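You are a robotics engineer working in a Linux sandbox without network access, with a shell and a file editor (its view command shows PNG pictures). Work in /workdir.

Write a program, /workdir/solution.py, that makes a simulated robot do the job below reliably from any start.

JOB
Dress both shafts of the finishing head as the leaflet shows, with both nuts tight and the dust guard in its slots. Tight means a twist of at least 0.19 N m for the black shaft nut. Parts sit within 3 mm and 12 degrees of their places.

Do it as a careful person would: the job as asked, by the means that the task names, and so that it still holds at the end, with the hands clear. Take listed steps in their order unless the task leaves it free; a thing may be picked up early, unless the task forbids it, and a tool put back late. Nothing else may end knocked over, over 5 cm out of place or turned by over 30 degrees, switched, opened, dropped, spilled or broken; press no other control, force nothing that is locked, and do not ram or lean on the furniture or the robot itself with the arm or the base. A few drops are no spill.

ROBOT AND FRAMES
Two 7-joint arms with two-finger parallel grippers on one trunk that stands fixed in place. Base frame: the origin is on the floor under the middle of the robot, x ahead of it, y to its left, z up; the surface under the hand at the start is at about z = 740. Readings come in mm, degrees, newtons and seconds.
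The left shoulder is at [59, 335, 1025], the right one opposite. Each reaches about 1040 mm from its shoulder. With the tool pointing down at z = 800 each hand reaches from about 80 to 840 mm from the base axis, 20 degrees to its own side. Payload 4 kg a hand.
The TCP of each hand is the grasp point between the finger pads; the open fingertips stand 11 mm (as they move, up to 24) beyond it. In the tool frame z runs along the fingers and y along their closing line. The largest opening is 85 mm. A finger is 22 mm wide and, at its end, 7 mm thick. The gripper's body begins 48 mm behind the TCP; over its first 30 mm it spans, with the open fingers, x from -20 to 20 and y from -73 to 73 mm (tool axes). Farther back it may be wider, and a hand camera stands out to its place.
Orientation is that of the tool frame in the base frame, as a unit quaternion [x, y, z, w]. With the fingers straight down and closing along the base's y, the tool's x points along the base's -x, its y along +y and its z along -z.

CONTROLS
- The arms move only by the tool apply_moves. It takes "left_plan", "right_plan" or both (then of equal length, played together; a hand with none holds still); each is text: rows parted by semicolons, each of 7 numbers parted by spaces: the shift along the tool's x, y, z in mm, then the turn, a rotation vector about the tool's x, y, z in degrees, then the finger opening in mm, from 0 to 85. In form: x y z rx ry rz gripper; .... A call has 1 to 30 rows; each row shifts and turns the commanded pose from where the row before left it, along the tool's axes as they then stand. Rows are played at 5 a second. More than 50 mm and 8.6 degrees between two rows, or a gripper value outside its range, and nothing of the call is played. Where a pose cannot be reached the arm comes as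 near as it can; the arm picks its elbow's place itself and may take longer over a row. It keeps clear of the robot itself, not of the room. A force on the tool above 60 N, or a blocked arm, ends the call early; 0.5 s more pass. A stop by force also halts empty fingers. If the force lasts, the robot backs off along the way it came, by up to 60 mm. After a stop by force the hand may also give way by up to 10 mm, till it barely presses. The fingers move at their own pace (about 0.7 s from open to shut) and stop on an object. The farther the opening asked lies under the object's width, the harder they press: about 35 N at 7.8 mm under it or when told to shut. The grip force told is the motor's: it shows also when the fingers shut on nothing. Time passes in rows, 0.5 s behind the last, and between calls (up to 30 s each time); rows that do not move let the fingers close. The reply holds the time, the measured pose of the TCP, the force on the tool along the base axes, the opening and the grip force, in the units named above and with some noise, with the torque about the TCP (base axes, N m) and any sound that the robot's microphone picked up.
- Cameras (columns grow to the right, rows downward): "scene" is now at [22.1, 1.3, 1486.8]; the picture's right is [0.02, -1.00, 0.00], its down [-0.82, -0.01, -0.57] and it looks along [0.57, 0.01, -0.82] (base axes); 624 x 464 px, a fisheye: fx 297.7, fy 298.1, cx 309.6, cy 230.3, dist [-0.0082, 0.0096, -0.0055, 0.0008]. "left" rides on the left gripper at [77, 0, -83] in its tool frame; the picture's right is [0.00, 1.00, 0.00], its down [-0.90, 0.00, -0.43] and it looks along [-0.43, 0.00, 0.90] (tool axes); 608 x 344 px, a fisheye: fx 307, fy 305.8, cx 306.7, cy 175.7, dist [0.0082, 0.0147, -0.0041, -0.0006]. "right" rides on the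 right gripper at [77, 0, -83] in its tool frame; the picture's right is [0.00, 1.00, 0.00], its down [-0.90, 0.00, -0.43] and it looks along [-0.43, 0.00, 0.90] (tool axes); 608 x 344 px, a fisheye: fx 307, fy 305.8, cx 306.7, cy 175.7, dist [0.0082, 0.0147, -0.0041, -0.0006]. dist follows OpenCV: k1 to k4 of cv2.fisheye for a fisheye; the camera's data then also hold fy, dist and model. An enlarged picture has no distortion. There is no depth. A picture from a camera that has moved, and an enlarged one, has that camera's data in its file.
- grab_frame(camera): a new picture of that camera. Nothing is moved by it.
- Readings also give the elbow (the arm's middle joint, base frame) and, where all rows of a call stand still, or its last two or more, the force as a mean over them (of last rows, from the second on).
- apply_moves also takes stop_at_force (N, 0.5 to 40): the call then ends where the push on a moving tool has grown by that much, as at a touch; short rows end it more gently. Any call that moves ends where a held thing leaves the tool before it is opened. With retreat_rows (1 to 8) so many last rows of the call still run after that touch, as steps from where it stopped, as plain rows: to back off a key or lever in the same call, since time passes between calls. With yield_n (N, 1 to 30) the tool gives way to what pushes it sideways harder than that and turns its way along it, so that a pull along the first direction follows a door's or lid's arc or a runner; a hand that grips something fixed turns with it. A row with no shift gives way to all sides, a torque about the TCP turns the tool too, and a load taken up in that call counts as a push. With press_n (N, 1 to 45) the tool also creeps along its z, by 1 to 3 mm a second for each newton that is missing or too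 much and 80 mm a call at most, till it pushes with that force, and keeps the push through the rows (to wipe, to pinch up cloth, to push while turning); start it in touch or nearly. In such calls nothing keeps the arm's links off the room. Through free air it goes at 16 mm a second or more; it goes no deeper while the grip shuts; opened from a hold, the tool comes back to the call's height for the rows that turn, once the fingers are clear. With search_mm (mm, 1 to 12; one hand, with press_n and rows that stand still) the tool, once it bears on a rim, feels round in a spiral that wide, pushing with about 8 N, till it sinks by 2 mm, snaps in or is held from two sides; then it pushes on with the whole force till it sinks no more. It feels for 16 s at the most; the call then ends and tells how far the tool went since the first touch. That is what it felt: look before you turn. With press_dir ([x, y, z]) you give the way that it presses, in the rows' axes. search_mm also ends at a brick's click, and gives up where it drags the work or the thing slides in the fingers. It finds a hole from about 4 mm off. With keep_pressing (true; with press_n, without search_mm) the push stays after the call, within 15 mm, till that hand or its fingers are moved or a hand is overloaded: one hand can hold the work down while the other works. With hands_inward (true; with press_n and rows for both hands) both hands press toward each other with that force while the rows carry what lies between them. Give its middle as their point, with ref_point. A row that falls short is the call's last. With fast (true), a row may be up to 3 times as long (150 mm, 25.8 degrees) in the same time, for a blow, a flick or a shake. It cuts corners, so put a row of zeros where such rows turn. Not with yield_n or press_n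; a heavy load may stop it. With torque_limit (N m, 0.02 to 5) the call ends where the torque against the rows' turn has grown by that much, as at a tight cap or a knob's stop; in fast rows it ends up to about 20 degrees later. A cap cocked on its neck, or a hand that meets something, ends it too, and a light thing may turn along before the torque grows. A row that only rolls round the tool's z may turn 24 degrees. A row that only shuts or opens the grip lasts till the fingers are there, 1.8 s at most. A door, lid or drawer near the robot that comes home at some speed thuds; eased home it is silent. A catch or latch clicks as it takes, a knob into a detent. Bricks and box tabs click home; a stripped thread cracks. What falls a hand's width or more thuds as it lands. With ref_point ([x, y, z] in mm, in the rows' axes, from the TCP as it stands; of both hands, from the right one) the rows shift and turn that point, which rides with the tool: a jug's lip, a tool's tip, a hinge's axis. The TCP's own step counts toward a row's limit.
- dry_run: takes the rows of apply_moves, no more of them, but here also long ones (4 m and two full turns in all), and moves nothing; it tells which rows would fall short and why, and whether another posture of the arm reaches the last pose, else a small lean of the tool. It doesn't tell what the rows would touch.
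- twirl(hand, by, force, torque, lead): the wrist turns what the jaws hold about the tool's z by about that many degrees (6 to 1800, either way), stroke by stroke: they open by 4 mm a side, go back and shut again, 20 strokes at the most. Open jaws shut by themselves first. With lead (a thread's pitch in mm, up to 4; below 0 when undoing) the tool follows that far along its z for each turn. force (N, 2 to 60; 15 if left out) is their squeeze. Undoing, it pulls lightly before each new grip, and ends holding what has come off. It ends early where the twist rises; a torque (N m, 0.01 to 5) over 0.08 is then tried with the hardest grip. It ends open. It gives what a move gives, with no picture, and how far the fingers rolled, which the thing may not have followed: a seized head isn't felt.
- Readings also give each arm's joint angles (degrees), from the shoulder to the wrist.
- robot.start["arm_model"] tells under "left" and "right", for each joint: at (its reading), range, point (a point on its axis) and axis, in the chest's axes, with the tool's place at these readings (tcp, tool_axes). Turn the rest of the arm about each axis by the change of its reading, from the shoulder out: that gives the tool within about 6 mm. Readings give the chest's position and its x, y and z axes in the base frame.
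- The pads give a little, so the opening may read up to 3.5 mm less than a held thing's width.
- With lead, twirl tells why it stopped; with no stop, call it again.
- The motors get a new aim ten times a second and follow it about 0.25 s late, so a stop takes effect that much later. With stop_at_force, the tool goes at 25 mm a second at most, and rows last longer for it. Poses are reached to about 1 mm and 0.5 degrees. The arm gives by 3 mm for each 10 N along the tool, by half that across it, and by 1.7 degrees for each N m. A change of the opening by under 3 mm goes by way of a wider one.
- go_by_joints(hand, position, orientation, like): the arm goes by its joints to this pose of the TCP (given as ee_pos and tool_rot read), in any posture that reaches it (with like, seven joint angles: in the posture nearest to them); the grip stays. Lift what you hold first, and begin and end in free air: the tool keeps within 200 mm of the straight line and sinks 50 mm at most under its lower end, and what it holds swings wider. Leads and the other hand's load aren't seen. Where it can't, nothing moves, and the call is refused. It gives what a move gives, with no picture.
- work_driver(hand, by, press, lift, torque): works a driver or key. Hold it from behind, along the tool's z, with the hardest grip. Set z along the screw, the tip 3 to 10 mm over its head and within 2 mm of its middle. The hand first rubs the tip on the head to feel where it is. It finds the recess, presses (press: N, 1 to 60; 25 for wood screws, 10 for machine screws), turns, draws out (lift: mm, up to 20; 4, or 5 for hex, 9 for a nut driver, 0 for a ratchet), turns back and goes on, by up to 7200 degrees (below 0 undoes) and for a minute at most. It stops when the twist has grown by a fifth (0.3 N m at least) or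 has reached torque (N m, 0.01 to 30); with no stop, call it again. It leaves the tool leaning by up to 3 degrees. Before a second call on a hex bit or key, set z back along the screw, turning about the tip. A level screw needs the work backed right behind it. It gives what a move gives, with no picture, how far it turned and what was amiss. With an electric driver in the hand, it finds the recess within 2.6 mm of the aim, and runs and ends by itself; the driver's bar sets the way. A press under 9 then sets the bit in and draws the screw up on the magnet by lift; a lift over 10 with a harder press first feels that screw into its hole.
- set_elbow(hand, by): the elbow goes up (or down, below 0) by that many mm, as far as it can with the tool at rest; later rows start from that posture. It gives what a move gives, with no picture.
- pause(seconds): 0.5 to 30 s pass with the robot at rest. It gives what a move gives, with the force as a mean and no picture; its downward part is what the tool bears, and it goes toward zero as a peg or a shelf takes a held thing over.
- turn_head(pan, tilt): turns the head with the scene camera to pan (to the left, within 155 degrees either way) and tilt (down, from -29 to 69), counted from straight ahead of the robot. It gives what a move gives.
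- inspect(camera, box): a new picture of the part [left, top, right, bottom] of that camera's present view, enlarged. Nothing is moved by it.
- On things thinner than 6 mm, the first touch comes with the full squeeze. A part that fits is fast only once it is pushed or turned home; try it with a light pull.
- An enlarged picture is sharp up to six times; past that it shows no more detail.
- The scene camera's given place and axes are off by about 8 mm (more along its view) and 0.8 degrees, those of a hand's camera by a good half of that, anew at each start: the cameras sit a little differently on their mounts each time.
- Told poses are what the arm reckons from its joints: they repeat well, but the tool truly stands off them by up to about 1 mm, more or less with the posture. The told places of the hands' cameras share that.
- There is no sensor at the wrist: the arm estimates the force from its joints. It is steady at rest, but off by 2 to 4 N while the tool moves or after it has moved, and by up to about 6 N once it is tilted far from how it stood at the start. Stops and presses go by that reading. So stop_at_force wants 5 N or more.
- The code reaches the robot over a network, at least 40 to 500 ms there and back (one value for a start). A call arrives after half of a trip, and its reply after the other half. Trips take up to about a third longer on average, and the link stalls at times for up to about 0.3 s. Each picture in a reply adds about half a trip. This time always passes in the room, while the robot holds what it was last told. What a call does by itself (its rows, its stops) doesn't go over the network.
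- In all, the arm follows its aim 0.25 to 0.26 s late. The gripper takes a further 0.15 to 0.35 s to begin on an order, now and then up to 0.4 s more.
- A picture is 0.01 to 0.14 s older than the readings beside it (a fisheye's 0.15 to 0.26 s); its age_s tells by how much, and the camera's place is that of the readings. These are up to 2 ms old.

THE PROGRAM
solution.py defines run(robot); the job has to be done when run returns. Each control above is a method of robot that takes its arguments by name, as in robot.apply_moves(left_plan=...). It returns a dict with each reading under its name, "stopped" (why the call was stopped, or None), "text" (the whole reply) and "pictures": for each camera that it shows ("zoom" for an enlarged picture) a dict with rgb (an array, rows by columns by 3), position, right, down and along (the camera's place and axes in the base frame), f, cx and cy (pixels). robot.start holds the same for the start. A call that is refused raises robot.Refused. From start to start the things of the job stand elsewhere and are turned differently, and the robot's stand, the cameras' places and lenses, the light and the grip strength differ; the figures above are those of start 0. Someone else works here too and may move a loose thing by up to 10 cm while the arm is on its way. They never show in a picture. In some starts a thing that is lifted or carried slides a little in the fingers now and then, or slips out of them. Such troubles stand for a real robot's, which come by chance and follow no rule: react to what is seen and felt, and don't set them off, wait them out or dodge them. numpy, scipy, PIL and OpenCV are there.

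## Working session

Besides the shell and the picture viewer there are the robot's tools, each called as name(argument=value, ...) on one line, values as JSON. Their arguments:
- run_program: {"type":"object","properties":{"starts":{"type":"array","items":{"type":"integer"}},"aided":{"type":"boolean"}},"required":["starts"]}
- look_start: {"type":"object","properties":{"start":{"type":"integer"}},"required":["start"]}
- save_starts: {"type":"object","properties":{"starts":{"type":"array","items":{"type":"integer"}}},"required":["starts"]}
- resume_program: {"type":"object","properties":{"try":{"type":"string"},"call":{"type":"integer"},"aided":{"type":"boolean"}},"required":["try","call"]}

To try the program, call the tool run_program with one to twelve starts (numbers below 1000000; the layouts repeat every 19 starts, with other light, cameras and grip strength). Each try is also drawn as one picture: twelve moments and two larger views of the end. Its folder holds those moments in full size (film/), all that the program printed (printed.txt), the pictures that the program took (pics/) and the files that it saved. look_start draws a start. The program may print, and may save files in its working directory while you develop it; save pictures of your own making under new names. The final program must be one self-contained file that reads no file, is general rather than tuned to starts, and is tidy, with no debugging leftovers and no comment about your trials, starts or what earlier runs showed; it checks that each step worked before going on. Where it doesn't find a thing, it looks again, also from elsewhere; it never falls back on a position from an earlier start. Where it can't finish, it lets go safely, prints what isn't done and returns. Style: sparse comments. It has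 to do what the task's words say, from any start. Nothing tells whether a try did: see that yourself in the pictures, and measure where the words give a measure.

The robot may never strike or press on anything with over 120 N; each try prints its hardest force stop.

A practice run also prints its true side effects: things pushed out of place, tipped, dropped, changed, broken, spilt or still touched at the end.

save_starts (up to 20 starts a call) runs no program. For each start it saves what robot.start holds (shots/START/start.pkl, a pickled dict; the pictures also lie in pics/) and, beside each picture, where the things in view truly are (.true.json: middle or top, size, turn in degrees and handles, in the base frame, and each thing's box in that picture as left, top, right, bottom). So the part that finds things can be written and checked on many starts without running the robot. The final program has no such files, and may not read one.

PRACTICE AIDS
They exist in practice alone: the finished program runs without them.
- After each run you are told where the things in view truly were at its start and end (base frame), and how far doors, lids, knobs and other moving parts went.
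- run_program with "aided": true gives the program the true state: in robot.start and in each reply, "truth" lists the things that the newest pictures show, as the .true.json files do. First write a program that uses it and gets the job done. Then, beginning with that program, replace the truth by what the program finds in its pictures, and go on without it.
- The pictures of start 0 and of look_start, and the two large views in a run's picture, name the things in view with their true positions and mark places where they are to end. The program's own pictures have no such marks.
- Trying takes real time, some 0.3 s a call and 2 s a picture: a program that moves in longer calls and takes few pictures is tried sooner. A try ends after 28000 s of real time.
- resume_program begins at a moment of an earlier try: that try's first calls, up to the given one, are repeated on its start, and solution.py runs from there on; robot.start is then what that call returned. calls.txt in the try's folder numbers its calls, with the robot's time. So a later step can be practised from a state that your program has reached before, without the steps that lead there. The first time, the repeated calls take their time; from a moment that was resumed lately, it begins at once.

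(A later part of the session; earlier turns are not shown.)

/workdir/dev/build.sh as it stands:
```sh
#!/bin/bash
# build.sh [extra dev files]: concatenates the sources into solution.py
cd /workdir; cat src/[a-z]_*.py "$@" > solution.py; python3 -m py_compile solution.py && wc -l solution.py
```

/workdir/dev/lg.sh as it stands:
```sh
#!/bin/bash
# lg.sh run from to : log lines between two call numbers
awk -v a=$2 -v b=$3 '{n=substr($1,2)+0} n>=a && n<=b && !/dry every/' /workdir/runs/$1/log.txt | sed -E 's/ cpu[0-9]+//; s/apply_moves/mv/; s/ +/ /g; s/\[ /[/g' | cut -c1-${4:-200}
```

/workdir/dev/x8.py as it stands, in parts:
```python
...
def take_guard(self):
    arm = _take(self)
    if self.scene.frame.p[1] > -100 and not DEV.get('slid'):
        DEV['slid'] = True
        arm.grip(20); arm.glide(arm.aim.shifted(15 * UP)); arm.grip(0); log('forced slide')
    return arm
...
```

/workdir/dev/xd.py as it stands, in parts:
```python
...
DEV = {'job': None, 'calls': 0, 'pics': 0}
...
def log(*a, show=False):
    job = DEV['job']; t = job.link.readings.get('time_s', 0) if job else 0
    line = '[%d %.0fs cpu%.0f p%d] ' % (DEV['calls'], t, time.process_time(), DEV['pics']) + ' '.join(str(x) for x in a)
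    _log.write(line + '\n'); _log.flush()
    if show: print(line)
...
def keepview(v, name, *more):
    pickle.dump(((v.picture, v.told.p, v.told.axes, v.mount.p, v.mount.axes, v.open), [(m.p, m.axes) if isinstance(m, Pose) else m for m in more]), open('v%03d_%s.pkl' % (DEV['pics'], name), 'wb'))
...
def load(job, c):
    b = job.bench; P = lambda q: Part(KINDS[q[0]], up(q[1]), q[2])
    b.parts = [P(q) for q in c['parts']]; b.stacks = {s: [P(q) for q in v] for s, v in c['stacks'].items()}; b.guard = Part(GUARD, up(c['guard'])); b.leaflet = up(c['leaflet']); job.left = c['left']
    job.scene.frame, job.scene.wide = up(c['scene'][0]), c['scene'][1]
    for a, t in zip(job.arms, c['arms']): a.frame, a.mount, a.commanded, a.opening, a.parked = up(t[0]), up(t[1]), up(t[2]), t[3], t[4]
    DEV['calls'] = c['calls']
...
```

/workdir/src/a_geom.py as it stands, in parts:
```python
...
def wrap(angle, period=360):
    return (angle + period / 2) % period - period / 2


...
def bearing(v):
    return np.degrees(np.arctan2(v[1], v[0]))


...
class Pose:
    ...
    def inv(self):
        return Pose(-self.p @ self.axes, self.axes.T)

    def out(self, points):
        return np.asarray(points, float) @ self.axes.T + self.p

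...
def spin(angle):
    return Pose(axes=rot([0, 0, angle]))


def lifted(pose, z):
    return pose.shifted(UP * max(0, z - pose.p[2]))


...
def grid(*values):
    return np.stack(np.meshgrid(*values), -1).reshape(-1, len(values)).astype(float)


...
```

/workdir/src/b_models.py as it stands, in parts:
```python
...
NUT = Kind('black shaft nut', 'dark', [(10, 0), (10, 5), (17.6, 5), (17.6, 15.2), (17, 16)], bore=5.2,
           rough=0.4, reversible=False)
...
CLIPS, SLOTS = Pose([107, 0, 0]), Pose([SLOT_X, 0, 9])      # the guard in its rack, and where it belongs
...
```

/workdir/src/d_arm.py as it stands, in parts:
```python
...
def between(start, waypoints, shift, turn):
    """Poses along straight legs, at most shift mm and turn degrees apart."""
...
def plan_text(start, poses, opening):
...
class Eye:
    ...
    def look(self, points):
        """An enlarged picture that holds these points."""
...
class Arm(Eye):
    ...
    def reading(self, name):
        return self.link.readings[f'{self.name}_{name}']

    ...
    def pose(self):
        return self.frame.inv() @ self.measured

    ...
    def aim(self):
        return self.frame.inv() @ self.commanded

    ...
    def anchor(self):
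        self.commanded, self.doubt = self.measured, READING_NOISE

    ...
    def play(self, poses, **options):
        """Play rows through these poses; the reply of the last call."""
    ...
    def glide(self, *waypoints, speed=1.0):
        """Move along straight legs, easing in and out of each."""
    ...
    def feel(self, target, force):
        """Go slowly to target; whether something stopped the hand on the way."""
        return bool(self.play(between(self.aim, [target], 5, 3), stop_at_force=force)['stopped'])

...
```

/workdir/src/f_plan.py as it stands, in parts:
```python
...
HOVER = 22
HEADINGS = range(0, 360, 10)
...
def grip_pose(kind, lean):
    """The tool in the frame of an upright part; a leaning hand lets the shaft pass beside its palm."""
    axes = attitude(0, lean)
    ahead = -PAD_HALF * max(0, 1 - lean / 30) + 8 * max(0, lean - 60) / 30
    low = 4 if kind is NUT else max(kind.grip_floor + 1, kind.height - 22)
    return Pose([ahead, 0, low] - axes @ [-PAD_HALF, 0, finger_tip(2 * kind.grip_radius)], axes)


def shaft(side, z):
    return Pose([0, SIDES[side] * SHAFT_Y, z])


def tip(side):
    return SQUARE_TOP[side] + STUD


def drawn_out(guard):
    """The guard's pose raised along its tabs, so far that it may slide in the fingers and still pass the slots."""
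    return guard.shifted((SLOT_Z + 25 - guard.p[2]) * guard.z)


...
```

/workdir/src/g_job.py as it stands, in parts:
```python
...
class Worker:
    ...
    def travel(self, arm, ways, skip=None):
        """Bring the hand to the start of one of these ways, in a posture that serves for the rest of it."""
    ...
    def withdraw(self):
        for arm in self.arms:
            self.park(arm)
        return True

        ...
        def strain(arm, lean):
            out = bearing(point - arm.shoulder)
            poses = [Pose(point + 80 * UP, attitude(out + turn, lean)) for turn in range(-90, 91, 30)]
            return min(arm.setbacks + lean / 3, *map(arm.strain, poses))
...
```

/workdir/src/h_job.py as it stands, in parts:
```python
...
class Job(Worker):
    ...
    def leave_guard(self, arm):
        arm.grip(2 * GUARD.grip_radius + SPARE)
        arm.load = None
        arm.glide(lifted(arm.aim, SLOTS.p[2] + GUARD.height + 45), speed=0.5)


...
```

run_program(starts=[21,29,32,33,35,37,23,34], aided=true)

```text
start 21: the program ran to its end; ended at 1548 s after 720 calls; force stops 0; side effects: none; picture: runs/032_start21/film.png
truly, at the start (base frame, mm): steel flange middle [423.0, 64.0, 744.0], turned -41.0 degrees; red scouring drum middle [686.0, 303.0, 770.0], turned 103.0 degrees; orange spacer middle [515.0, -92.0, 760.0], turned 93.0 degrees; blue scouring drum middle [426.0, 251.0, 756.0], turned -13.0 degrees; orange spacer middle [632.0, -418.0, 746.0], turned -13.0 degrees; brass edge burnisher middle [603.0, 305.0, 763.0], turned 75.0 degrees; steel flange middle [508.0, 108.0, 758.0], turned -73.0 degrees; steel flange middle [524.0, 199.0, 758.0], turned -24.0 degrees; black bristle wheel middle [769.0, -320.0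, 767.0], turned 75.0 degrees; orange spacer middle [589.0, -232.0, 760.0], turned 162.0 degrees; white cloth mop middle [510.0, -359.0, 769.0], turned -57.0 degrees; orange spacer middle [737.0, -195.0, 760.0], turned -70.0 degrees; green felt wheel middle [463.0, -197.0, 768.0], turned 176.0 degrees; steel flange middle [516.0, 10.0, 758.0], turned -135.0 degrees; yellow dust guard middle [722.0, -30.0, 806.0], turned -90.0 degrees; black shaft nut middle [442.0, -109.0, 752.0], turned -100.0 degrees
truly, at the end (base frame, mm): steel flange middle [615.0, -98.0, 921.0], turned -52.0 degrees; red scouring drum middle [615.0, 38.0, 819.0], turned 89.0 degrees; orange spacer middle [615.0, 38.0, 885.0], turned 124.0 degrees; blue scouring drum middle [615.0, 38.0, 863.0], turned 0.0 degrees; orange spacer middle [615.0, -98.0, 883.0], turned -32.0 degrees; brass edge burnisher middle [615.0, 38.0, 900.0], turned 89.0 degrees; steel flange middle [614.0, 38.0, 913.0], turned -80.0 degrees; steel flange middle [615.0, -97.0, 798.0], turned -84.0 degrees; black bristle wheel middle [615.0, -98.0, 819.0], turned 90.0 degrees; orange spacer middle [616.0, 38.0, 841.0], turned -156.0 degrees; white cloth mop middle [615.0, -98.0, 862.0], turned 1.0 degrees; orange spacer middle [615.0, -98.0, 841.0], turned -59.0 degrees; green felt wheel middle [615.0, -98.0, 902.0], turned -90.0 degrees; steel flange middle [615.0, 39.0, 798.0], turned -155.0 degrees; yellow dust guard middle [674.0, -30.0, 816.0], turned -90.0 degrees; black shaft nut middle [615.0, 38.0, 927.0], turned 46.0 degrees
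[75 133s cpu21 p23] TROUBLE the steel flange is not where it was
[92 160s cpu24 p25] TROUBLE the steel flange slipped out of the fingers
[409 714s cpu65 p67] TROUBLE the brass edge burnisher slipped out of the fingers
[429 743s cpu67 p70] TROUBLE the brass edge burnisher has turned too far in the fingers
The finishing head is dressed.
[720 1548s cpu101 p110] end

start 29: the program ran to its end; ended at 1569 s after 769 calls; force stops 0; side effects: none; picture: runs/032_start29/film.png
truly, at the start (base frame, mm): steel flange middle [506.0, 20.0, 758.0], turned -171.0 degrees; red scouring drum middle [695.0, 280.0, 770.0], turned -70.0 degrees; orange spacer middle [500.0, -115.0, 760.0], turned -90.0 degrees; blue scouring drum middle [446.0, 289.0, 768.0], turned 142.0 degrees; orange spacer middle [430.0, -336.0, 746.0], turned -82.0 degrees; brass edge burnisher middle [598.0, 310.0, 763.0], turned -97.0 degrees; steel flange middle [422.0, 140.0, 744.0], turned 110.0 degrees; steel flange middle [598.0, 200.0, 758.0], turned 84.0 degrees; black bristle wheel middle [762.0, -337.0, 769.0], turned 33.0 degrees; orange spacer middle [630.0, -202.0, 760.0], turned -176.0 degrees; white cloth mop middle [539.0, -402.0, 766.0], turned -160.0 degrees; orange spacer middle [705.0, -215.0, 760.0], turned -90.0 degrees; green felt wheel middle [510.0, -210.0, 768.0], turned -55.0 degrees; steel flange middle [710.0, 148.0, 758.0], turned -33.0 degrees; yellow dust guard middle [722.0, -30.0, 806.0], turned -90.0 degrees; black shaft nut middle [435.0, 68.0, 748.0], turned -154.0 degrees
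truly, at the end (base frame, mm): steel flange middle [615.0, 38.0, 913.0], turned -165.0 degrees; red scouring drum middle [615.0, 38.0, 819.0], turned -90.0 degrees; orange spacer middle [615.0, 38.0, 885.0], turned -48.0 degrees; blue scouring drum middle [615.0, 38.0, 863.0], turned 90.0 degrees; orange spacer middle [615.0, -98.0, 883.0], turned -60.0 degrees; brass edge burnisher middle [616.0, 38.0, 900.0], turned -91.0 degrees; steel flange middle [615.0, -98.0, 921.0], turned 98.0 degrees; steel flange middle [615.0, -97.0, 798.0], turned 37.0 degrees; black bristle wheel middle [616.0, -97.0, 819.0], turned 90.0 degrees; orange spacer middle [615.0, -97.0, 841.0], turned -175.0 degrees; white cloth mop middle [615.0, -98.0, 862.0], turned -90.0 degrees; orange spacer middle [616.0, 38.0, 841.0], turned -65.0 degrees; green felt wheel middle [615.0, -98.0, 902.0], turned -90.0 degrees; steel flange middle [616.0, 38.0, 798.0], turned -44.0 degrees; yellow dust guard middle [674.0, -30.0, 816.0], turned -90.0 degrees; black shaft nut middle [615.0, 38.0, 927.0], turned 174.0 degrees
[214 361s cpu31 p39] TROUBLE the right arm did not arrive: stopped in row 7 (right hand): the held thing left the tool; the commanded pose is now the measured one
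[215 362s cpu31 p39] TROUBLE the orange spacer slipped out of the fingers
[274 455s cpu38 p48] TROUBLE the orange spacer slipped out of the fingers
[444 734s cpu59 p70] TROUBLE the brass edge burnisher slipped out of the fingers
[644 1214s cpu78 p96] TROUBLE the right arm did not arrive: stopped in row 11 (right hand): the held thing left the tool; the commanded pose is now the measured one
[645 1215s cpu78 p96] TROUBLE the black shaft nut slipped out of the fingers
[665 1245s cpu88 p101] TROUBLE the black shaft nut is not where it was
The finishing head is dressed.
[769 1569s cpu102 p120] end

start 32: the program ran to its end; ended at 1317 s after 637 calls; force stops 0; side effects: none; picture: runs/032_start32/film.png
truly, at the start (base frame, mm): steel flange middle [328.0, 100.0, 744.0], turned -62.0 degrees; red scouring drum middle [509.0, 174.0, 770.0], turned -157.0 degrees; orange spacer middle [568.0, -216.0, 760.0], turned -76.0 degrees; blue scouring drum middle [364.0, 257.0, 770.0], turned -65.0 degrees; orange spacer middle [490.0, -215.0, 760.0], turned -90.0 degrees; brass edge burnisher middle [499.0, 343.0, 758.0], turned -162.0 degrees; steel flange middle [415.0, 128.0, 758.0], turned -163.0 degrees; steel flange middle [600.0, 179.0, 758.0], turned -93.0 degrees; black bristle wheel middle [644.0, -328.0, 770.0], turned 89.0 degrees; orange spacer middle [346.0, 33.0, 754.0], turned 102.0 degrees; white cloth mop middle [429.0, -412.0, 765.0], turned -116.0 degrees; orange spacer middle [664.0, -157.0, 755.0], turned 46.0 degrees; green felt wheel middle [410.0, -210.0, 768.0], turned -55.0 degrees; steel flange middle [408.0, -64.0, 758.0], turned 101.0 degrees; yellow dust guard middle [622.0, -30.0, 806.0], turned -90.0 degrees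; black shaft nut middle [415.0, 38.0, 762.0], turned 174.0 degrees
truly, at the end (base frame, mm): steel flange middle [515.0, -99.0, 921.0], turned -32.0 degrees; red scouring drum middle [515.0, 38.0, 819.0], turned 180.0 degrees; orange spacer middle [515.0, 37.0, 841.0], turned -66.0 degrees; blue scouring drum middle [515.0, 38.0, 863.0], turned -90.0 degrees; orange spacer middle [515.0, 38.0, 885.0], turned -48.0 degrees; brass edge burnisher middle [515.0, 38.0, 900.0], turned 91.0 degrees; steel flange middle [516.0, 38.0, 798.0], turned 176.0 degrees; steel flange middle [515.0, 38.0, 913.0], turned -104.0 degrees; black bristle wheel middle [515.0, -98.0, 819.0], turned 180.0 degrees; orange spacer middle [515.0, -98.0, 883.0], turned -134.0 degrees; white cloth mop middle [515.0, -98.0, 862.0], turned -91.0 degrees; green felt wheel middle [515.0, -98.0, 902.0], turned -1.0 degrees; steel flange middle [515.0, -98.0, 798.0], turned 121.0 degrees; yellow dust guard middle [574.0, -30.0, 816.0], turned -90.0 degrees; black shaft nut middle [515.0, 38.0, 927.0], turned -159.0 degrees; black shaft nut middle [515.0, -98.0, 935.0], turned 157.0 degrees
[396 659s cpu64 p64] TROUBLE the brass edge burnisher slipped out of the fingers
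The finishing head is dressed.
[637 1317s cpu90 p99] end

start 33: the program ran to its end; ended at 1470 s after 643 calls; force stops 0; side effects: none; picture: runs/032_start33/film.png
truly, at the start (base frame, mm): steel flange middle [597.0, 210.0, 758.0], turned -163.0 degrees; red scouring drum middle [720.0, 198.0, 770.0], turned -178.0 degrees; orange spacer middle [446.0, 3.0, 754.0], turned -21.0 degrees; blue scouring drum middle [509.0, 186.0, 770.0], turned -42.0 degrees; orange spacer middle [782.0, -162.0, 746.0], turned 85.0 degrees; brass edge burnisher middle [561.0, 295.0, 758.0], turned -109.0 degrees; steel flange middle [421.0, 207.0, 744.0], turned 99.0 degrees; steel flange middle [580.0, 100.0, 758.0], turned -24.0 degrees; black bristle wheel middle [738.0, -390.0, 770.0], turned 120.0 degrees; orange spacer middle [584.0, -275.0, 760.0], turned 19.0 degrees; white cloth mop middle [538.0, -462.0, 765.0], turned -21.0 degrees; orange spacer middle [754.0, -266.0, 760.0], turned -96.0 degrees; green felt wheel middle [472.0, -250.0, 768.0], turned -97.0 degrees; steel flange middle [680.0, 109.0, 758.0], turned 139.0 degrees; yellow dust guard middle [722.0, -80.0, 806.0], turned -90.0 degrees; black shaft nut middle [419.0, -169.0, 748.0], turned -64.0 degrees
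truly, at the end (base frame, mm): steel flange middle [615.0, -11.0, 913.0], turned 177.0 degrees; red scouring drum middle [615.0, -12.0, 819.0], turned 180.0 degrees; orange spacer middle [615.0, -11.0, 885.0], turned 130.0 degrees; blue scouring drum middle [615.0, -12.0, 863.0], turned -90.0 degrees; brass edge burnisher middle [615.0, -12.0, 900.0], turned -180.0 degrees; steel flange middle [615.0, -147.0, 921.0], turned 79.0 degrees; steel flange middle [616.0, -148.0, 798.0], turned -65.0 degrees; black bristle wheel middle [615.0, -148.0, 819.0], turned -180.0 degrees; orange spacer middle [615.0, -148.0, 841.0], turned 48.0 degrees; white cloth mop middle [615.0, -147.0, 862.0], turned 90.0 degrees; orange spacer middle [616.0, -12.0, 841.0], turned -76.0 degrees; green felt wheel middle [615.0, -147.0, 902.0], turned -90.0 degrees; steel flange middle [616.0, -12.0, 798.0], turned 131.0 degrees; yellow dust guard middle [674.0, -79.0, 816.0], turned -90.0 degrees; black shaft nut middle [615.0, -12.0, 927.0], turned -52.0 degrees; black shaft nut middle [615.0, -148.0, 935.0], turned 109.0 degrees
[356 625s cpu78 p59] dragplan [167.3 -81.4  -8. ] ('right', 0.0, array([ 0.3,  0.8, -0.6]), array([ 0.3, -0.6, -0.7]), array([ 30.6, -25.7,  -0. ]))
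The finishing head is dressed.
[643 1470s cpu110 p98] end

start 35: the program ran to its end; ended at 1570 s after 646 calls; force stops 0; side effects: none; picture: runs/032_start35/film.png
truly, at the start (base frame, mm): steel flange middle [322.0, -61.0, 744.0], turned -103.0 degrees; red scouring drum middle [614.0, 343.0, 766.0], turned 89.0 degrees; orange spacer middle [326.0, 80.0, 746.0], turned -116.0 degrees; blue scouring drum middle [397.0, 319.0, 770.0], turned -84.0 degrees; orange spacer middle [490.0, -215.0, 760.0], turned -90.0 degrees; brass edge burnisher middle [525.0, 310.0, 763.0], turned -159.0 degrees; steel flange middle [350.0, 187.0, 756.0], turned -2.0 degrees; steel flange middle [485.0, 154.0, 758.0], turned 0.0 degrees; black bristle wheel middle [582.0, -346.0, 770.0], turned -95.0 degrees; orange spacer middle [375.0, -241.0, 760.0], turned -135.0 degrees; white cloth mop middle [372.0, -373.0, 769.0], turned -23.0 degrees; orange spacer middle [693.0, -199.0, 746.0], turned -25.0 degrees; green felt wheel middle [346.0, -158.0, 766.0], turned -96.0 degrees; steel flange middle [627.0, 263.0, 758.0], turned 172.0 degrees; yellow dust guard middle [622.0, -30.0, 806.0], turned -90.0 degrees; black shaft nut middle [391.0, 121.0, 762.0], turned 15.0 degrees
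truly, at the end (base frame, mm): steel flange middle [515.0, 39.0, 913.0], turned 28.0 degrees; red scouring drum middle [515.0, 39.0, 819.0], turned 0.0 degrees; orange spacer middle [516.0, -98.0, 883.0], turned 145.0 degrees; blue scouring drum middle [516.0, 38.0, 863.0], turned -90.0 degrees; orange spacer middle [515.0, -98.0, 841.0], turned -129.0 degrees; brass edge burnisher middle [515.0, 39.0, 900.0], turned -180.0 degrees; steel flange middle [515.0, -98.0, 921.0], turned -127.0 degrees; steel flange middle [516.0, -97.0, 798.0], turned 11.0 degrees; black bristle wheel middle [515.0, -97.0, 819.0], turned 0.0 degrees; orange spacer middle [515.0, 38.0, 885.0], turned -86.0 degrees; white cloth mop middle [516.0, -98.0, 862.0], turned 0.0 degrees; orange spacer middle [515.0, 38.0, 841.0], turned 3.0 degrees; green felt wheel middle [515.0, -98.0, 902.0], turned 0.0 degrees; steel flange middle [515.0, 39.0, 798.0], turned 82.0 degrees; yellow dust guard middle [574.0, -29.0, 816.0], turned -90.0 degrees; black shaft nut middle [515.0, -98.0, 935.0], turned -1.0 degrees
[523 1022s cpu91 p81] TROUBLE the fingers missed the black shaft nut
The finishing head is dressed.
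[646 1569s cpu102 p100] end

start 37: the program ran to its end; ended at 1467 s after 618 calls; force stops 0; side effects: none; picture: runs/032_start37/film.png
truly, at the start (base frame, mm): steel flange middle [379.0, 14.0, 744.0], turned -68.0 degrees; red scouring drum middle [673.0, 192.0, 770.0], turned -98.0 degrees; orange spacer middle [423.0, -212.0, 760.0], turned -77.0 degrees; blue scouring drum middle [438.0, 206.0, 770.0], turned -132.0 degrees; orange spacer middle [379.0, -422.0, 746.0], turned 92.0 degrees; brass edge burnisher middle [534.0, 69.0, 763.0], turned -117.0 degrees; steel flange middle [579.0, 165.0, 758.0], turned -143.0 degrees; steel flange middle [397.0, -117.0, 755.0], turned 90.0 degrees; black bristle wheel middle [663.0, -429.0, 770.0], turned -3.0 degrees; orange spacer middle [683.0, -307.0, 760.0], turned -25.0 degrees; white cloth mop middle [473.0, -464.0, 769.0], turned 94.0 degrees; orange spacer middle [721.0, -218.0, 746.0], turned 138.0 degrees; green felt wheel middle [504.0, -334.0, 768.0], turned 86.0 degrees; steel flange middle [376.0, 118.0, 744.0], turned 87.0 degrees; yellow dust guard middle [672.0, -130.0, 806.0], turned -90.0 degrees; black shaft nut middle [369.0, -238.0, 748.0], turned -169.0 degrees
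truly, at the end (base frame, mm): steel flange middle [565.0, -198.0, 921.0], turned -37.0 degrees; red scouring drum middle [565.0, -62.0, 819.0], turned -90.0 degrees; orange spacer middle [565.0, -198.0, 841.0], turned -68.0 degrees; blue scouring drum middle [565.0, -62.0, 863.0], turned 180.0 degrees; orange spacer middle [564.0, -62.0, 885.0], turned 134.0 degrees; brass edge burnisher middle [565.0, -61.0, 900.0], turned -90.0 degrees; steel flange middle [566.0, -62.0, 798.0], turned -152.0 degrees; steel flange middle [565.0, -61.0, 913.0], turned 171.0 degrees; black bristle wheel middle [565.0, -198.0, 819.0], turned 90.0 degrees; orange spacer middle [565.0, -63.0, 841.0], turned 13.0 degrees; white cloth mop middle [565.0, -197.0, 862.0], turned 0.0 degrees; green felt wheel middle [565.0, -197.0, 902.0], turned 89.0 degrees; steel flange middle [565.0, -197.0, 798.0], turned 55.0 degrees; yellow dust guard middle [624.0, -129.0, 816.0], turned -90.0 degrees; black shaft nut middle [565.0, -62.0, 927.0], turned -159.0 degrees; black shaft nut middle [565.0, -198.0, 935.0], turned -172.0 degrees
[58 107s cpu8 p17] TROUBLE the right arm finds no clear way
The finishing head is dressed.
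[618 1467s cpu96 p99] end

start 23: the program ran to its end; ended at 1654 s after 668 calls; force stops 0; side effects: none; picture: runs/032_start23/film.png
truly, at the start (base frame, mm): steel flange middle [509.0, -138.0, 758.0], turned 76.0 degrees; red scouring drum middle [749.0, 197.0, 770.0], turned 3.0 degrees; orange spacer middle [549.0, -64.0, 760.0], turned -172.0 degrees; blue scouring drum middle [538.0, 344.0, 766.0], turned -135.0 degrees; orange spacer middle [660.0, -262.0, 760.0], turned 141.0 degrees; brass edge burnisher middle [657.0, 323.0, 763.0], turned -6.0 degrees; steel flange middle [540.0, 191.0, 758.0], turned 47.0 degrees; steel flange middle [674.0, 145.0, 758.0], turned 163.0 degrees; black bristle wheel middle [765.0, -321.0, 770.0], turned 154.0 degrees; orange spacer middle [831.0, -214.0, 746.0], turned -90.0 degrees; white cloth mop middle [540.0, -414.0, 764.0], turned 40.0 degrees; orange spacer middle [829.0, -123.0, 746.0], turned -42.0 degrees; green felt wheel middle [543.0, -265.0, 768.0], turned 116.0 degrees; steel flange middle [524.0, 84.0, 758.0], turned 120.0 degrees; yellow dust guard middle [772.0, -30.0, 806.0], turned -90.0 degrees; black shaft nut middle [495.0, -63.0, 755.0], turned -168.0 degrees
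truly, at the end (base frame, mm): steel flange middle [665.0, -98.0, 921.0], turned 104.0 degrees; red scouring drum middle [665.0, 38.0, 819.0], turned -4.0 degrees; orange spacer middle [665.0, 38.0, 841.0], turned -178.0 degrees; blue scouring drum middle [665.0, 38.0, 863.0], turned 90.0 degrees; orange spacer middle [665.0, -98.0, 841.0], turned 155.0 degrees; brass edge burnisher middle [665.0, 38.0, 900.0], turned 1.0 degrees; steel flange middle [666.0, -98.0, 798.0], turned 2.0 degrees; steel flange middle [665.0, 38.0, 913.0], turned 151.0 degrees; black bristle wheel middle [665.0, -98.0, 819.0], turned 180.0 degrees; orange spacer middle [664.0, 38.0, 885.0], turned -73.0 degrees; white cloth mop middle [665.0, -97.0, 862.0], turned 90.0 degrees; green felt wheel middle [665.0, -98.0, 902.0], turned 91.0 degrees; steel flange middle [665.0, 39.0, 798.0], turned 102.0 degrees; yellow dust guard middle [724.0, -29.0, 816.0], turned -90.0 degrees; black shaft nut middle [665.0, 38.0, 927.0], turned 164.0 degrees; black shaft nut middle [665.0, -98.0, 935.0], turned 63.0 degrees
[75 142s cpu18 p23] TROUBLE the steel flange is not where it was
[355 707s cpu87 p61] dragplan [164.5 -93.2  -8. ] ('right', 0.0, array([ 0.3,  0.8, -0.6]), array([ 0.3, -0.6, -0.7]), array([ 30.6, -25.7,  -0. ]))
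The finishing head is dressed.
[668 1653s cpu122 p102] end

start 34: the program ran to its end; ended at 1620 s after 674 calls; force stops 0; side effects: none; picture: runs/032_start34/film.png
truly, at the start (base frame, mm): steel flange middle [279.0, 68.0, 744.0], turned 36.0 degrees; red scouring drum middle [535.0, 324.0, 770.0], turned -177.0 degrees; orange spacer middle [323.0, -346.0, 760.0], turned -108.0 degrees; blue scouring drum middle [333.0, 322.0, 770.0], turned 66.0 degrees; orange spacer middle [262.0, -189.0, 746.0], turned 78.0 degrees; brass edge burnisher middle [424.0, 300.0, 763.0], turned 135.0 degrees; steel flange middle [270.0, 153.0, 744.0], turned 57.0 degrees; steel flange middle [452.0, 180.0, 758.0], turned -90.0 degrees; black bristle wheel middle [615.0, -337.0, 768.0], turned -131.0 degrees; orange spacer middle [568.0, -160.0, 760.0], turned 3.0 degrees; white cloth mop middle [452.0, -409.0, 765.0], turned -19.0 degrees; orange spacer middle [471.0, -283.0, 760.0], turned -123.0 degrees; green felt wheel middle [360.0, -210.0, 768.0], turned -55.0 degrees; steel flange middle [573.0, 122.0, 758.0], turned 10.0 degrees; yellow dust guard middle [572.0, -30.0, 806.0], turned -90.0 degrees; black shaft nut middle [387.0, 175.0, 762.0], turned 117.0 degrees
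truly, at the end (base frame, mm): steel flange middle [465.0, -98.0, 921.0], turned 132.0 degrees; red scouring drum middle [465.0, 38.0, 819.0], turned 90.0 degrees; orange spacer middle [465.0, -98.0, 883.0], turned -78.0 degrees; blue scouring drum middle [465.0, 38.0, 863.0], turned 0.0 degrees; orange spacer middle [465.0, 39.0, 885.0], turned 108.0 degrees; brass edge burnisher middle [465.0, 38.0, 900.0], turned 90.0 degrees; steel flange middle [466.0, 38.0, 913.0], turned -44.0 degrees; steel flange middle [465.0, 38.0, 798.0], turned -101.0 degrees; black bristle wheel middle [465.0, -98.0, 819.0], turned 178.0 degrees; orange spacer middle [465.0, 38.0, 841.0], turned -7.0 degrees; white cloth mop middle [465.0, -98.0, 862.0], turned 0.0 degrees; orange spacer middle [465.0, -98.0, 841.0], turned -122.0 degrees; green felt wheel middle [465.0, -98.0, 902.0], turned 0.0 degrees; steel flange middle [465.0, -98.0, 798.0], turned -69.0 degrees; yellow dust guard middle [524.0, -30.0, 816.0], turned -90.0 degrees; black shaft nut middle [465.0, 38.0, 927.0], turned 103.0 degrees
[66 122s cpu16 p18] TROUBLE the right arm finds no clear way
[85 160s cpu27 p25] TROUBLE the steel flange is not where it was
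The finishing head is dressed.
[674 1619s cpu113 p102] end
```

```bash
cd /workdir; for s in 21 29 32 33 35 37 23 34; do echo "== $s"; grep -E "twirl" runs/032_start$s/log.txt | sed -E 's/ cpu[0-9]+//; s/ +/ /g; s/\[ /[/g; s/ j \[[^]]*\]//' | cut -c1-330 | awk '{print}' | grep -o "^\[[0-9]* [0-9]*s\|stopped.*\|the fingers rolled.*" | tr '\n' ' ' | cut -c1-600; echo; done; cat runs/032_start21/printed.txt | tail -5
```

```text
== 21
[631 1126s [636 1186s [641 1255s [681 1365s [686 1425s [691 1493s 

== 29
[604 1038s [609 1099s [614 1158s [619 1180s [729 1391s [734 1450s [739 1520s 

== 32
[548 916s [553 974s [558 1043s [598 1143s [603 1201s [608 1269s 

== 33
[555 1048s [560 1109s [565 1177s [604 1288s [609 1347s [614 1416s 

== 35
[560 1135s [565 1195s [570 1264s [607 1371s [612 1432s [617 1501s 

== 37
[524 1026s [529 1086s [534 1147s [539 1169s [576 1276s [581 1336s [586 1396s [591 1419s 

== 23
[554 1146s [559 1208s [564 1278s [629 1453s [634 1515s [639 1586s 

== 34
[565 1135s [570 1195s [575 1255s [580 1277s [630 1420s [635 1482s [640 1544s [645 1566s 

[92 160s cpu24 p25] TROUBLE the steel flange slipped out of the fingers
[409 714s cpu65 p67] TROUBLE the brass edge burnisher slipped out of the fingers
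[429 743s cpu67 p70] TROUBLE the brass edge burnisher has turned too far in the fingers
The finishing head is dressed.
[720 1548s cpu101 p110] end
```

View /workdir/runs/032_start29/film.png

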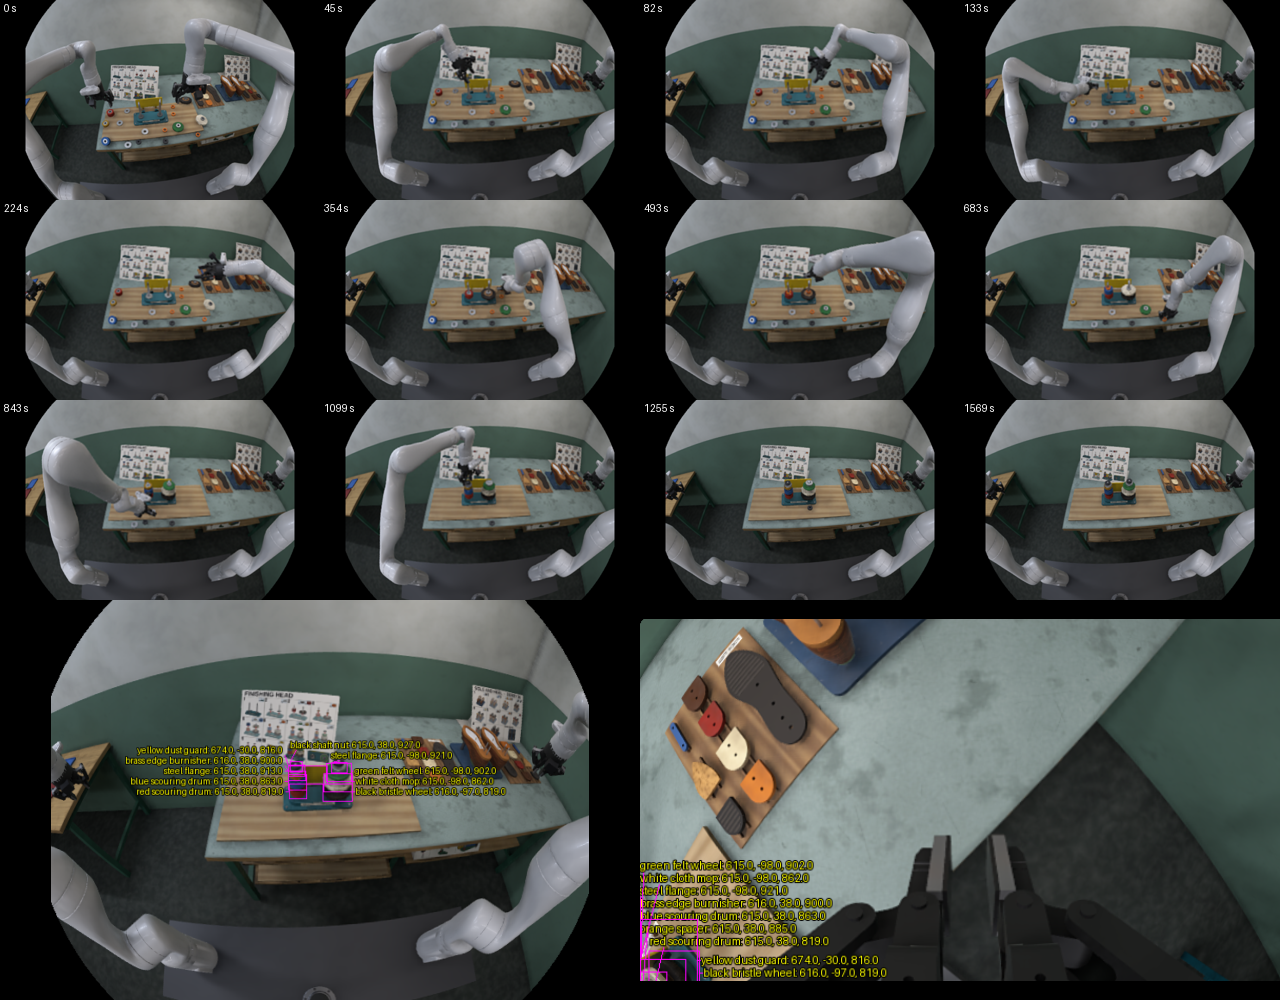

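```bash
cd /workdir; grep -h "twirl" runs/032_start37/log.txt | sed -E 's/ cpu[0-9]+//; s/ +/ /g; s/\[ /[/g; s/ j \[[^]]*\]//' | cut -c1-420 | head -4; grep -ho "heard: .*" runs/032*/log.txt | sort | uniq -c; bash dev/lg.sh 032_start21 405 445 175 | grep -v "dry"; bash dev/lg.sh 032_start35 512 535 175 | grep -v dry
```

```text
[524 1026s p82] twirl r {'by': 720, 'torque': 0.32, 'lead': np.float64(1.5)} [-0.1 68.6 199.2] F [0. 0.2 -0.8] w 53.2 0.1 fingers rolled: 720.0 strokes: 5
[529 1086s p83] twirl r {'by': 720, 'torque': 0.32, 'lead': np.float64(1.5)} [-0. 68.3 196.8] F [1.7 0.5 -1.1] w 54.0 0.0 fingers rolled: 720.0 strokes: 5
[534 1147s p84] twirl r {'by': 720, 'torque': 0.32, 'lead': np.float64(1.5)} [0.4 67.3 193.8] F [1.5 -1.5 -0.6] w 54.0 0.1 fingers rolled: 720.0 strokes: 5
[539 1169s p85] twirl r {'by': 720, 'torque': 0.32, 'lead': np.float64(1.5)} [-0. 68.7 192.6] F [0.8 -1.3 -0.7] w 53.2 0.1 the twist at the wrist rose to the torque asked for fingers rolled: 11.0 strokes: 2
      1 heard: thud
[405 708s p67] mv l {'stop_at_force': 9} [-16.6 336.3 23.1] F [2. -0.8 3.3] w 63.9 0.1 j [-5 45 7 123 50 -35 -19] 
[406 710s p67] mv l [-16.1 336.5 23.4] F [1.8 0. 2.8] w 52.7 35.5 j [-5 45 7 123 50 -35 -19] 
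[407 712s p67] mv l [-16.1 336.3 54. ] F [2. -1.1 1.2] w 43.9 0.1 j [-6 40 6 123 55 -31 -25] 
[408 713s p67] mv l [-16. 336.3 53.9] F [2.2 1.1 1.3] w 43.9 0.1 j [-6 40 6 123 55 -31 -25] stopped in row 1 (left hand): the held thing left the tool; the commanded p
[409 714s p67] mv l [-16.1 336.3 53.8] F [2.6 0.9 1.8] w 63.9 0.0 j [-6 40 6 123 55 -31 -25] 
[409 714s p67] TROUBLE the brass edge burnisher slipped out of the fingers
[409 714s p67] plan brass edge burnisher left ('left', '', np.float64(1.2), 'lean 40', array([-11.6, 335.1, 9. ]), array([0. , 68. , 138.5]))
[411 719s p67] mv l [6.9 322.4 135.4] F [1.1 0. 2.1] w 84.7 0.1 j [24 46 40 75 150 -69 -138] 
[415 724s p68] mv l [-51.3 335.4 76.6] F [0.8 0.7 3. ] w 84.7 0.1 j [21 33 27 125 70 -17 -70] 
[417 726s p69] examined brass edge burnisher left [-12. 334.8 0.2] tilt 0.5 yaw -12 0.81
[417 726s p69] plan brass edge burnisher left ('left', '', np.float64(0.3), 'lean 40', array([-12.1, 334.7, 9.2]), array([0. , 68. , 138.5]))
[419 729s p69] mv l [-16.6 336.5 88.4] F [2.4 -0.9 2.6] w 63.9 0.1 j [9 38 30 120 77 -44 -45] 
[421 731s p69] mv l [-16. 337.4 53.9] F [3. 0.1 1.9] w 63.9 0.1 j [8 44 29 121 70 -47 -37] 
[422 733s p69] mv l {'stop_at_force': 9} [-16. 337.2 23.3] F [1.2 -1. 1.8] w 63.9 0.0 j [8 49 29 121 64 -50 -33] 
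[423 735s p69] mv l [-16. 337.2 24.2] F [-0.7 -2.1 2.5] w 52.7 35.1 j [8 49 29 121 64 -50 -33] 
[424 736s p69] mv l [-16.4 337.3 54. ] F [2. -0.7 0.4] w 52.7 35.1 j [8 44 29 121 70 -47 -37] 
[425 738s p69] mv l [-16.6 337. 88.5] F [0.3 -0.6 0.6] w 52.7 35.2 j [9 38 30 121 76 -44 -44] 
[427 742s p69] mv l [-5.5 70.1 228.1] F [1.8 0.8 -0.7] w 52.7 35.5 j [71 34 60 104 115 -27 -135] 
[429 743s p70] held brass edge burnisher 0.87 [-0.1 0. -0.5] [-0.4 0.2 -0.8]
[429 743s p70] TROUBLE the brass edge burnisher has turned too far in the fingers
[431 748s p70] mv l [-102.9 63.7 74.2] F [3.4 1.9 1.4] w 52.7 35.6 j [53 42 40 125 60 -43 -48] 
[433 751s p70] mv l [-102.8 63. 39.5] F [1.8 -1.6 0.6] w 52.7 35.5 j [52 48 40 126 54 -48 -44] 
[434 752s p70] mv l {'stop_at_force': 7} [-103.2 62.9 24.3] F [3.5 -0.8 4. ] w 52.7 35.5 j [52 51 39 126 51 -50 -41] 
[435 754s p70] mv l [-102.9 63.6 22.8] F [2.5 0.2 1.1] w 63.9 0.1 j [52 51 39 126 51 -50 -41] 
[436 756s p70] mv l [-102.7 63.4 83.3] F [0.6 -2.1 1.1] w 63.9 0.1 j [52 40 40 125 62 -42 -48] 
[438 758s p70] mv l [-70.7 145.5 170. ] F [-0.2 -2. 1.8] w 84.7 0.1 j [34 38 44 133 62 -72 -31] 
[440 759s p71] seat brass edge burnisher 0.20 [-0.1 0.2 19.1] 1.4
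[442 763s p71] mv l [-4.6 173.3 169.5] F [0.2 -2.3 0. ] w 84.7 0.1 j [12 55 38 84 97 -97 -42] 
[444 764s p72] seat brass edge burnisher 0.00 None None
[513 1008s p80] mv l [-124.3 152.4 82.4] F [-0.8 0. 2.9] w 85.1 0.0 j [5 35 -39 113 32 43 -8] 
[515 1009s p81] examined black shaft nut left [-123.6 151.1 0. ] tilt 0.0 yaw 0 0.74
[515 1009s p81] plan black shaft nut left ('left', '', np.float64(1.7), 'lean 0', array([-123.6, 151.1, 8. ]), array([0. , 68. , 173.3]))
[517 1012s p81] mv l [-123.5 150.7 92. ] F [-2.1 -0.4 2.9] w 45.2 0.2 j [9 32 -32 113 25 42 -27] 
[519 1015s p81] mv l [-123.5 151.4 57.4] F [-0.5 0.8 1.8] w 45.2 0.1 j [12 36 -29 115 28 37 -30] 
[520 1017s p81] mv l {'stop_at_force': 9} [-123.9 150.9 27.2] F [-0.9 -1.2 1.4] w 45.2 0.1 j [14 39 -26 116 31 32 -32] 
[521 1018s p81] mv l [-123.5 151.1 27.4] F [-0.9 -0.9 1.2] w 25.3 0.0 j [14 39 -26 116 31 32 -32] 
[522 1020s p81] mv l [-123.5 151.1 27.4] F [-0.9 -1.1 1.1] w 45.2 0.1 j [14 39 -26 116 31 32 -32] 
[523 1022s p81] mv l [-124.1 151.8 92.2] F [-2.9 0.3 1.7] w 45.2 0.0 j [9 32 -33 113 26 42 -28] 
[523 1022s p81] TROUBLE the fingers missed the black shaft nut
[523 1022s p81] plan black shaft nut left ('right', '', np.float64(2.0), 'lean 0', array([43.5, -167.8, 8. ]), array([0. , 68. , 173.3]))
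[525 1024s p81] mv l [-124.4 152. 319.9] F [-1.4 0.4 2.1] w 45.2 0.0 j [0 15 -43 88 10 80 -13] 
[526 1028s p81] go_by_joints l [-81.3 751.1 331.4] F [-2.4 1.7 0.2] w 45.2 0.0 j [-46 14 1 89 -2 53 3] 
[528 1032s p81] mv r [65.5 -178.9 137.2] F [-1.1 -0.9 -0.7] w 85.1 0.0 j [6 39 -13 81 9 61 -45] 
[532 1039s p82] mv r [10.1 -192.8 68.8] F [0.6 0.7 -0.3] w 85.1 0.0 j [-16 35 -25 126 25 -4 8] 
[534 1041s p83] examined black shaft nut right [43.2 -167.9 0. ] tilt 0.0 yaw -0 0.78
[534 1041s p83] plan black shaft nut left ('right', '', np.float64(2.0), 'lean 0', array([43.2, -167.9, 8. ]), array([0. , 68. , 173.3]))
```

```bash
cd /workdir; python3 - <<'EOF'
import json,glob,collections
c=collections.Counter()
for f in glob.glob('shots/*/pics/*.true.json')+glob.glob('start0/pics/*.true.json'):
    d=json.load(open(f)); d=d if isinstance(d,list) else d.get('things',d)
    for t in d: c[t['name']]+=1
print(c)
print(json.dumps(d)[:900])
EOF
for r in runs/02[0-9]_start* runs/032*; do grep -h "TROUBLE.*\(not where\|missed\|met something\)" $r/log.txt 2>/dev/null | sed -E "s/ cpu[0-9]+ p[0-9]+//; s#^#${r#runs/} #" ; done | cut -c1-110
```

```text
Counter({'steel flange': 228, 'orange spacer': 219, 'black shaft nut': 66, 'red scouring drum': 57, 'blue scouring drum': 57, 'brass edge burnisher': 57, 'black bristle wheel': 57, 'white cloth mop': 57, 'green felt wheel': 57, 'yellow dust guard': 57})
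[{"name": "steel flange", "centre": [485.0, 118.0, 758.0], "size": [48.0, 48.0, 9.0], "yaw": 169.0, "tilt": 0, "foot_top_z": [754.0, 763.0], "box": [164, 109, 196, 140]}, {"name": "red scouring drum", "centre": [717.0, 295.0, 770.0], "size": [58.0, 58.0, 32.0], "yaw": 11.0, "tilt": 0, "foot_top_z": [754.0, 786.0], "box": [278, 234, 312, 270]}, {"name": "orange spacer", "centre": [634.0, -360.0, 746.0], "size": [32.0, 32.0, 12.0], "yaw": 2.0, "tilt": 0, "foot_top_z": [740.0, 752.0], "box": [18, 188, 28, 202]}, {"name": "blue scouring drum", "centre": [439.0, 362.0, 765.0], "size": [58.0, 58.0, 32.0], "yaw": 41.0, "tilt": 21, "foot_top_z": [736.0, 794.0], "box": [320, 69, 364, 114]}, {"name": "orange spacer", "centre": [639.0, -146.0, 760.0], "size": [32.0, 32.0, 12.0], "yaw": -52.0, "tilt": 0, "foot_top_z": [754.0, 766.0], "box": [73, 197, 88, 213]}, {"name": "brass edge burnisher", "cent
020_start7 [108 190s] TROUBLE the steel flange is not where it was
024_start30 [199 352s] TROUBLE the orange spacer is not where it was
024_start30 [405 723s] TROUBLE the orange spacer is not where it was
025_start15 [149 279s] TROUBLE the red scouring drum is not where it was
025_start5 [112 189s] TROUBLE the steel flange is not where it was
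027_start5 [179 308s] TROUBLE the fingers missed the black bristle wheel
027_start6 [236 419s] TROUBLE the fingers missed the orange spacer
027_start8 [140 225s] TROUBLE the red scouring drum is not where it was
027_start9 [321 557s] TROUBLE the orange spacer is not where it was
028_start0 [98 186s] TROUBLE the black shaft nut is not where it was
028_start3 [106 193s] TROUBLE the black shaft nut is not where it was
028_start3 [140 274s] TROUBLE the black shaft nut is not where it was
028_start3 [192 411s] TROUBLE the black shaft nut is not where it was
028_start7 [102 183s] TROUBLE the black shaft nut is not where it was
028_start8 [108 189s] TROUBLE the black shaft nut is not where it was
028_start8 [116 203s] TROUBLE the black shaft nut is not where it was
032_start21 [75 133s] TROUBLE the steel flange is not where it was
032_start23 [75 142s] TROUBLE the steel flange is not where it was
032_start29 [665 1245s] TROUBLE the black shaft nut is not where it was
032_start34 [85 160s] TROUBLE the steel flange is not where it was
032_start35 [523 1022s] TROUBLE the fingers missed the black shaft nut
```

```bash
cd /workdir; ls runs/032_start21/ck* | tail -2; cat dev/x7.py | head -30; cat > dev/x9.py <<'EOF'

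DEV['resume'] = sorted(__import__('glob').glob('/workdir/runs/032_start21/ck*.pkl'))[-1]
_fg = Job.fit_guard
def torque_test(self):
    side = 'right'; level = self.bench.stacks[side][-1].pose.p[2]
    grip = grip_pose(NUT, 0)
    ways = [[shaft(side, z) @ spin(turn) @ grip for z in (tip(side) + HOVER, level)] for turn in HEADINGS]
    arm = self.arms[1]; arm.opening = 2 * NUT.radius + 18
    self.travel(arm, sorted(ways, key=lambda way: arm.strain(way[0])))
    arm.glide(shaft(side, level) @ spin(bearing(arm.aim.axes[:, 0])) @ grip, speed=0.4)
    self.link('pause', seconds=1); print('free', arm.reading('ft_torque'))
    arm.grip(0); self.link('pause', seconds=1); print('gripped', arm.reading('ft_torque'), arm.reading('ft_force'))
    y0 = bearing(arm.pose.axes[:, 0]); out = []
    for k in range(14):
        arm.play([arm.aim @ spin(-0.5 if k < 8 else -2)]); self.link('pause', seconds=0.5)
        out.append('%.1f:%.3f' % (wrap(bearing(arm.pose.axes[:, 0]) - y0), arm.reading('ft_torque')[2]))
    print('undo', *out)
    arm.grip(2 * NUT.radius + 18); arm.glide(lifted(arm.aim, tip(side) + HOVER + grip.p[2]))
def fit_guard(self):
    if not DEV.get('tested'):
        DEV['tested'] = True; torque_test(self)
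        self.withdraw(); arm = self.take_guard()
        arm.feel(drawn_out(arm.aim @ arm.load.held) @ arm.load.held.inv(), 12)
        a, b = arm.aim, drawn_out(SLOTS) @ arm.load.held.inv()
        rows = [arm.frame @ p for p in between(a, [b], 5, 3)]
        text = plan_text(arm.commanded, rows, 0).split(';')
        text = [t if i < 3 else t.rsplit(' ', 1)[0] + ' 8' for i, t in enumerate(text)]
        self.link('apply_moves', **{arm.name + '_plan': ';'.join(text)}); arm.anchor(); log('DROP', arm.pose.p, show=True)
        self.leave_guard(arm); self.withdraw()
        keepview(self.scene.look(grid([0, 250], [-200, 200], [0, 120])), 'guard', None, CLIPS)
        raise SystemError('dev end')
Job.fit_guard = fit_guard
EOF
bash dev/build.sh dev/xd.py dev/x9.py
```

```text
runs/032_start21/ck0644.pkl
runs/032_start21/ck0694.pkl
def work(self):
    self.prepare()
    near=lambda kind,p: min(self.bench.loose(kind), key=lambda q: np.linalg.norm(q.middle[:2]-p[:2]))
    if self.arms[0].frame.p[1]>10:
        part=self.bench.note(SPACER,Pose([148,-81,-8]),0.5)
        for _ in range(5):
            part=self.examine(self.nearest_arm(part.middle),part)
            log('spacer',fmt(part.pose),show=True)
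            plan=self.planner.plan(self.arms,[part],'left')
            if plan:
                self.pick(plan); self.set_down(plan.arm,'left'); log('picked',show=True); break
            self.drag(part,'left')
        return
    part=self.choose(NUT,'left')
    for k in range(7):
        log('nut',k,fmt(part.pose),part.pose.z,'%.2f'%part.credit,show=True)
        if k<2: part.pose=part.pose@Pose(16*UP,FLIP)
        plan=self.planner.plan(self.arms,[part],'left')
        if plan and not plan.relay: log('direct',show=True); break
        old=set(self.bench.parts)
        try: self.bring(part,'left')
        except Trouble: self.free_hands()
        part=next(iter(set(self.bench.loose(NUT))-old),part)
        part.dropped=True
        try: part=self.choose(NUT,'left')
        except Trouble: part=self.choose(NUT,'left')
Job.work=work
2160 solution.py
```

resume_program(try="032_start21", call=694, aided=true)

```text
start 21: the program ran to its end; ended at 1179 s after 5 calls; force stops 1, the hardest at 60 N; side effects: none; picture: runs/033_start21/film.png
truly, at the start (base frame, mm): steel flange middle [423.0, 64.0, 744.0], turned -41.0 degrees; red scouring drum middle [686.0, 303.0, 770.0], turned 103.0 degrees; orange spacer middle [515.0, -92.0, 760.0], turned 93.0 degrees; blue scouring drum middle [426.0, 251.0, 756.0], turned -13.0 degrees; orange spacer middle [632.0, -418.0, 746.0], turned -13.0 degrees; brass edge burnisher middle [603.0, 305.0, 763.0], turned 75.0 degrees; steel flange middle [508.0, 108.0, 758.0], turned -73.0 degrees; steel flange middle [524.0, 199.0, 758.0], turned -24.0 degrees; black bristle wheel middle [769.0, -320.0, 767.0], turned 75.0 degrees; orange spacer middle [589.0, -232.0, 760.0], turned 162.0 degrees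; white cloth mop middle [510.0, -359.0, 769.0], turned -57.0 degrees; orange spacer middle [737.0, -195.0, 760.0], turned -70.0 degrees; green felt wheel middle [463.0, -197.0, 768.0], turned 176.0 degrees; steel flange middle [516.0, 10.0, 758.0], turned -135.0 degrees; yellow dust guard middle [722.0, -30.0, 806.0], turned -90.0 degrees; black shaft nut middle [442.0, -109.0, 752.0], turned -100.0 degrees
truly, at the end (base frame, mm): steel flange middle [644.0, -166.0, 758.0], turned -46.0 degrees; red scouring drum middle [575.0, 56.0, 819.0], turned 107.0 degrees; orange spacer middle [515.0, -92.0, 760.0], turned 93.0 degrees; blue scouring drum middle [426.0, 251.0, 756.0], turned -13.0 degrees; orange spacer middle [622.0, -265.0, 760.0], turned -62.0 degrees; brass edge burnisher middle [602.0, 306.0, 763.0], turned 83.0 degrees; steel flange middle [585.0, 161.0, 758.0], turned -71.0 degrees; steel flange middle [614.0, -74.0, 798.0], turned -67.0 degrees; black bristle wheel middle [614.0, -74.0, 819.0], turned 107.0 degrees; orange spacer middle [589.0, -232.0, 760.0], turned 162.0 degrees; white cloth mop middle [510.0, -359.0, 769.0], turned -57.0 degrees; orange spacer middle [737.0, -195.0, 760.0], turned -70.0 degrees; green felt wheel middle [463.0, -197.0, 768.0], turned 176.0 degrees; steel flange middle [575.0, 56.0, 798.0], turned -135.0 degrees; yellow dust guard middle [722.0, -30.0, 806.0], turned -90.0 degrees; black shaft nut middle [442.0, -107.0, 752.0], turned -96.0 degrees
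[698 1176s cpu1 p0] TROUBLE the right arm did not arrive: None
[698 1176s cpu1 p0] TROUBLE it took too many attempts
Stopped because it took too many attempts.
Not done: the dust guard in its slots.
[699 1179s cpu1 p0] end
```

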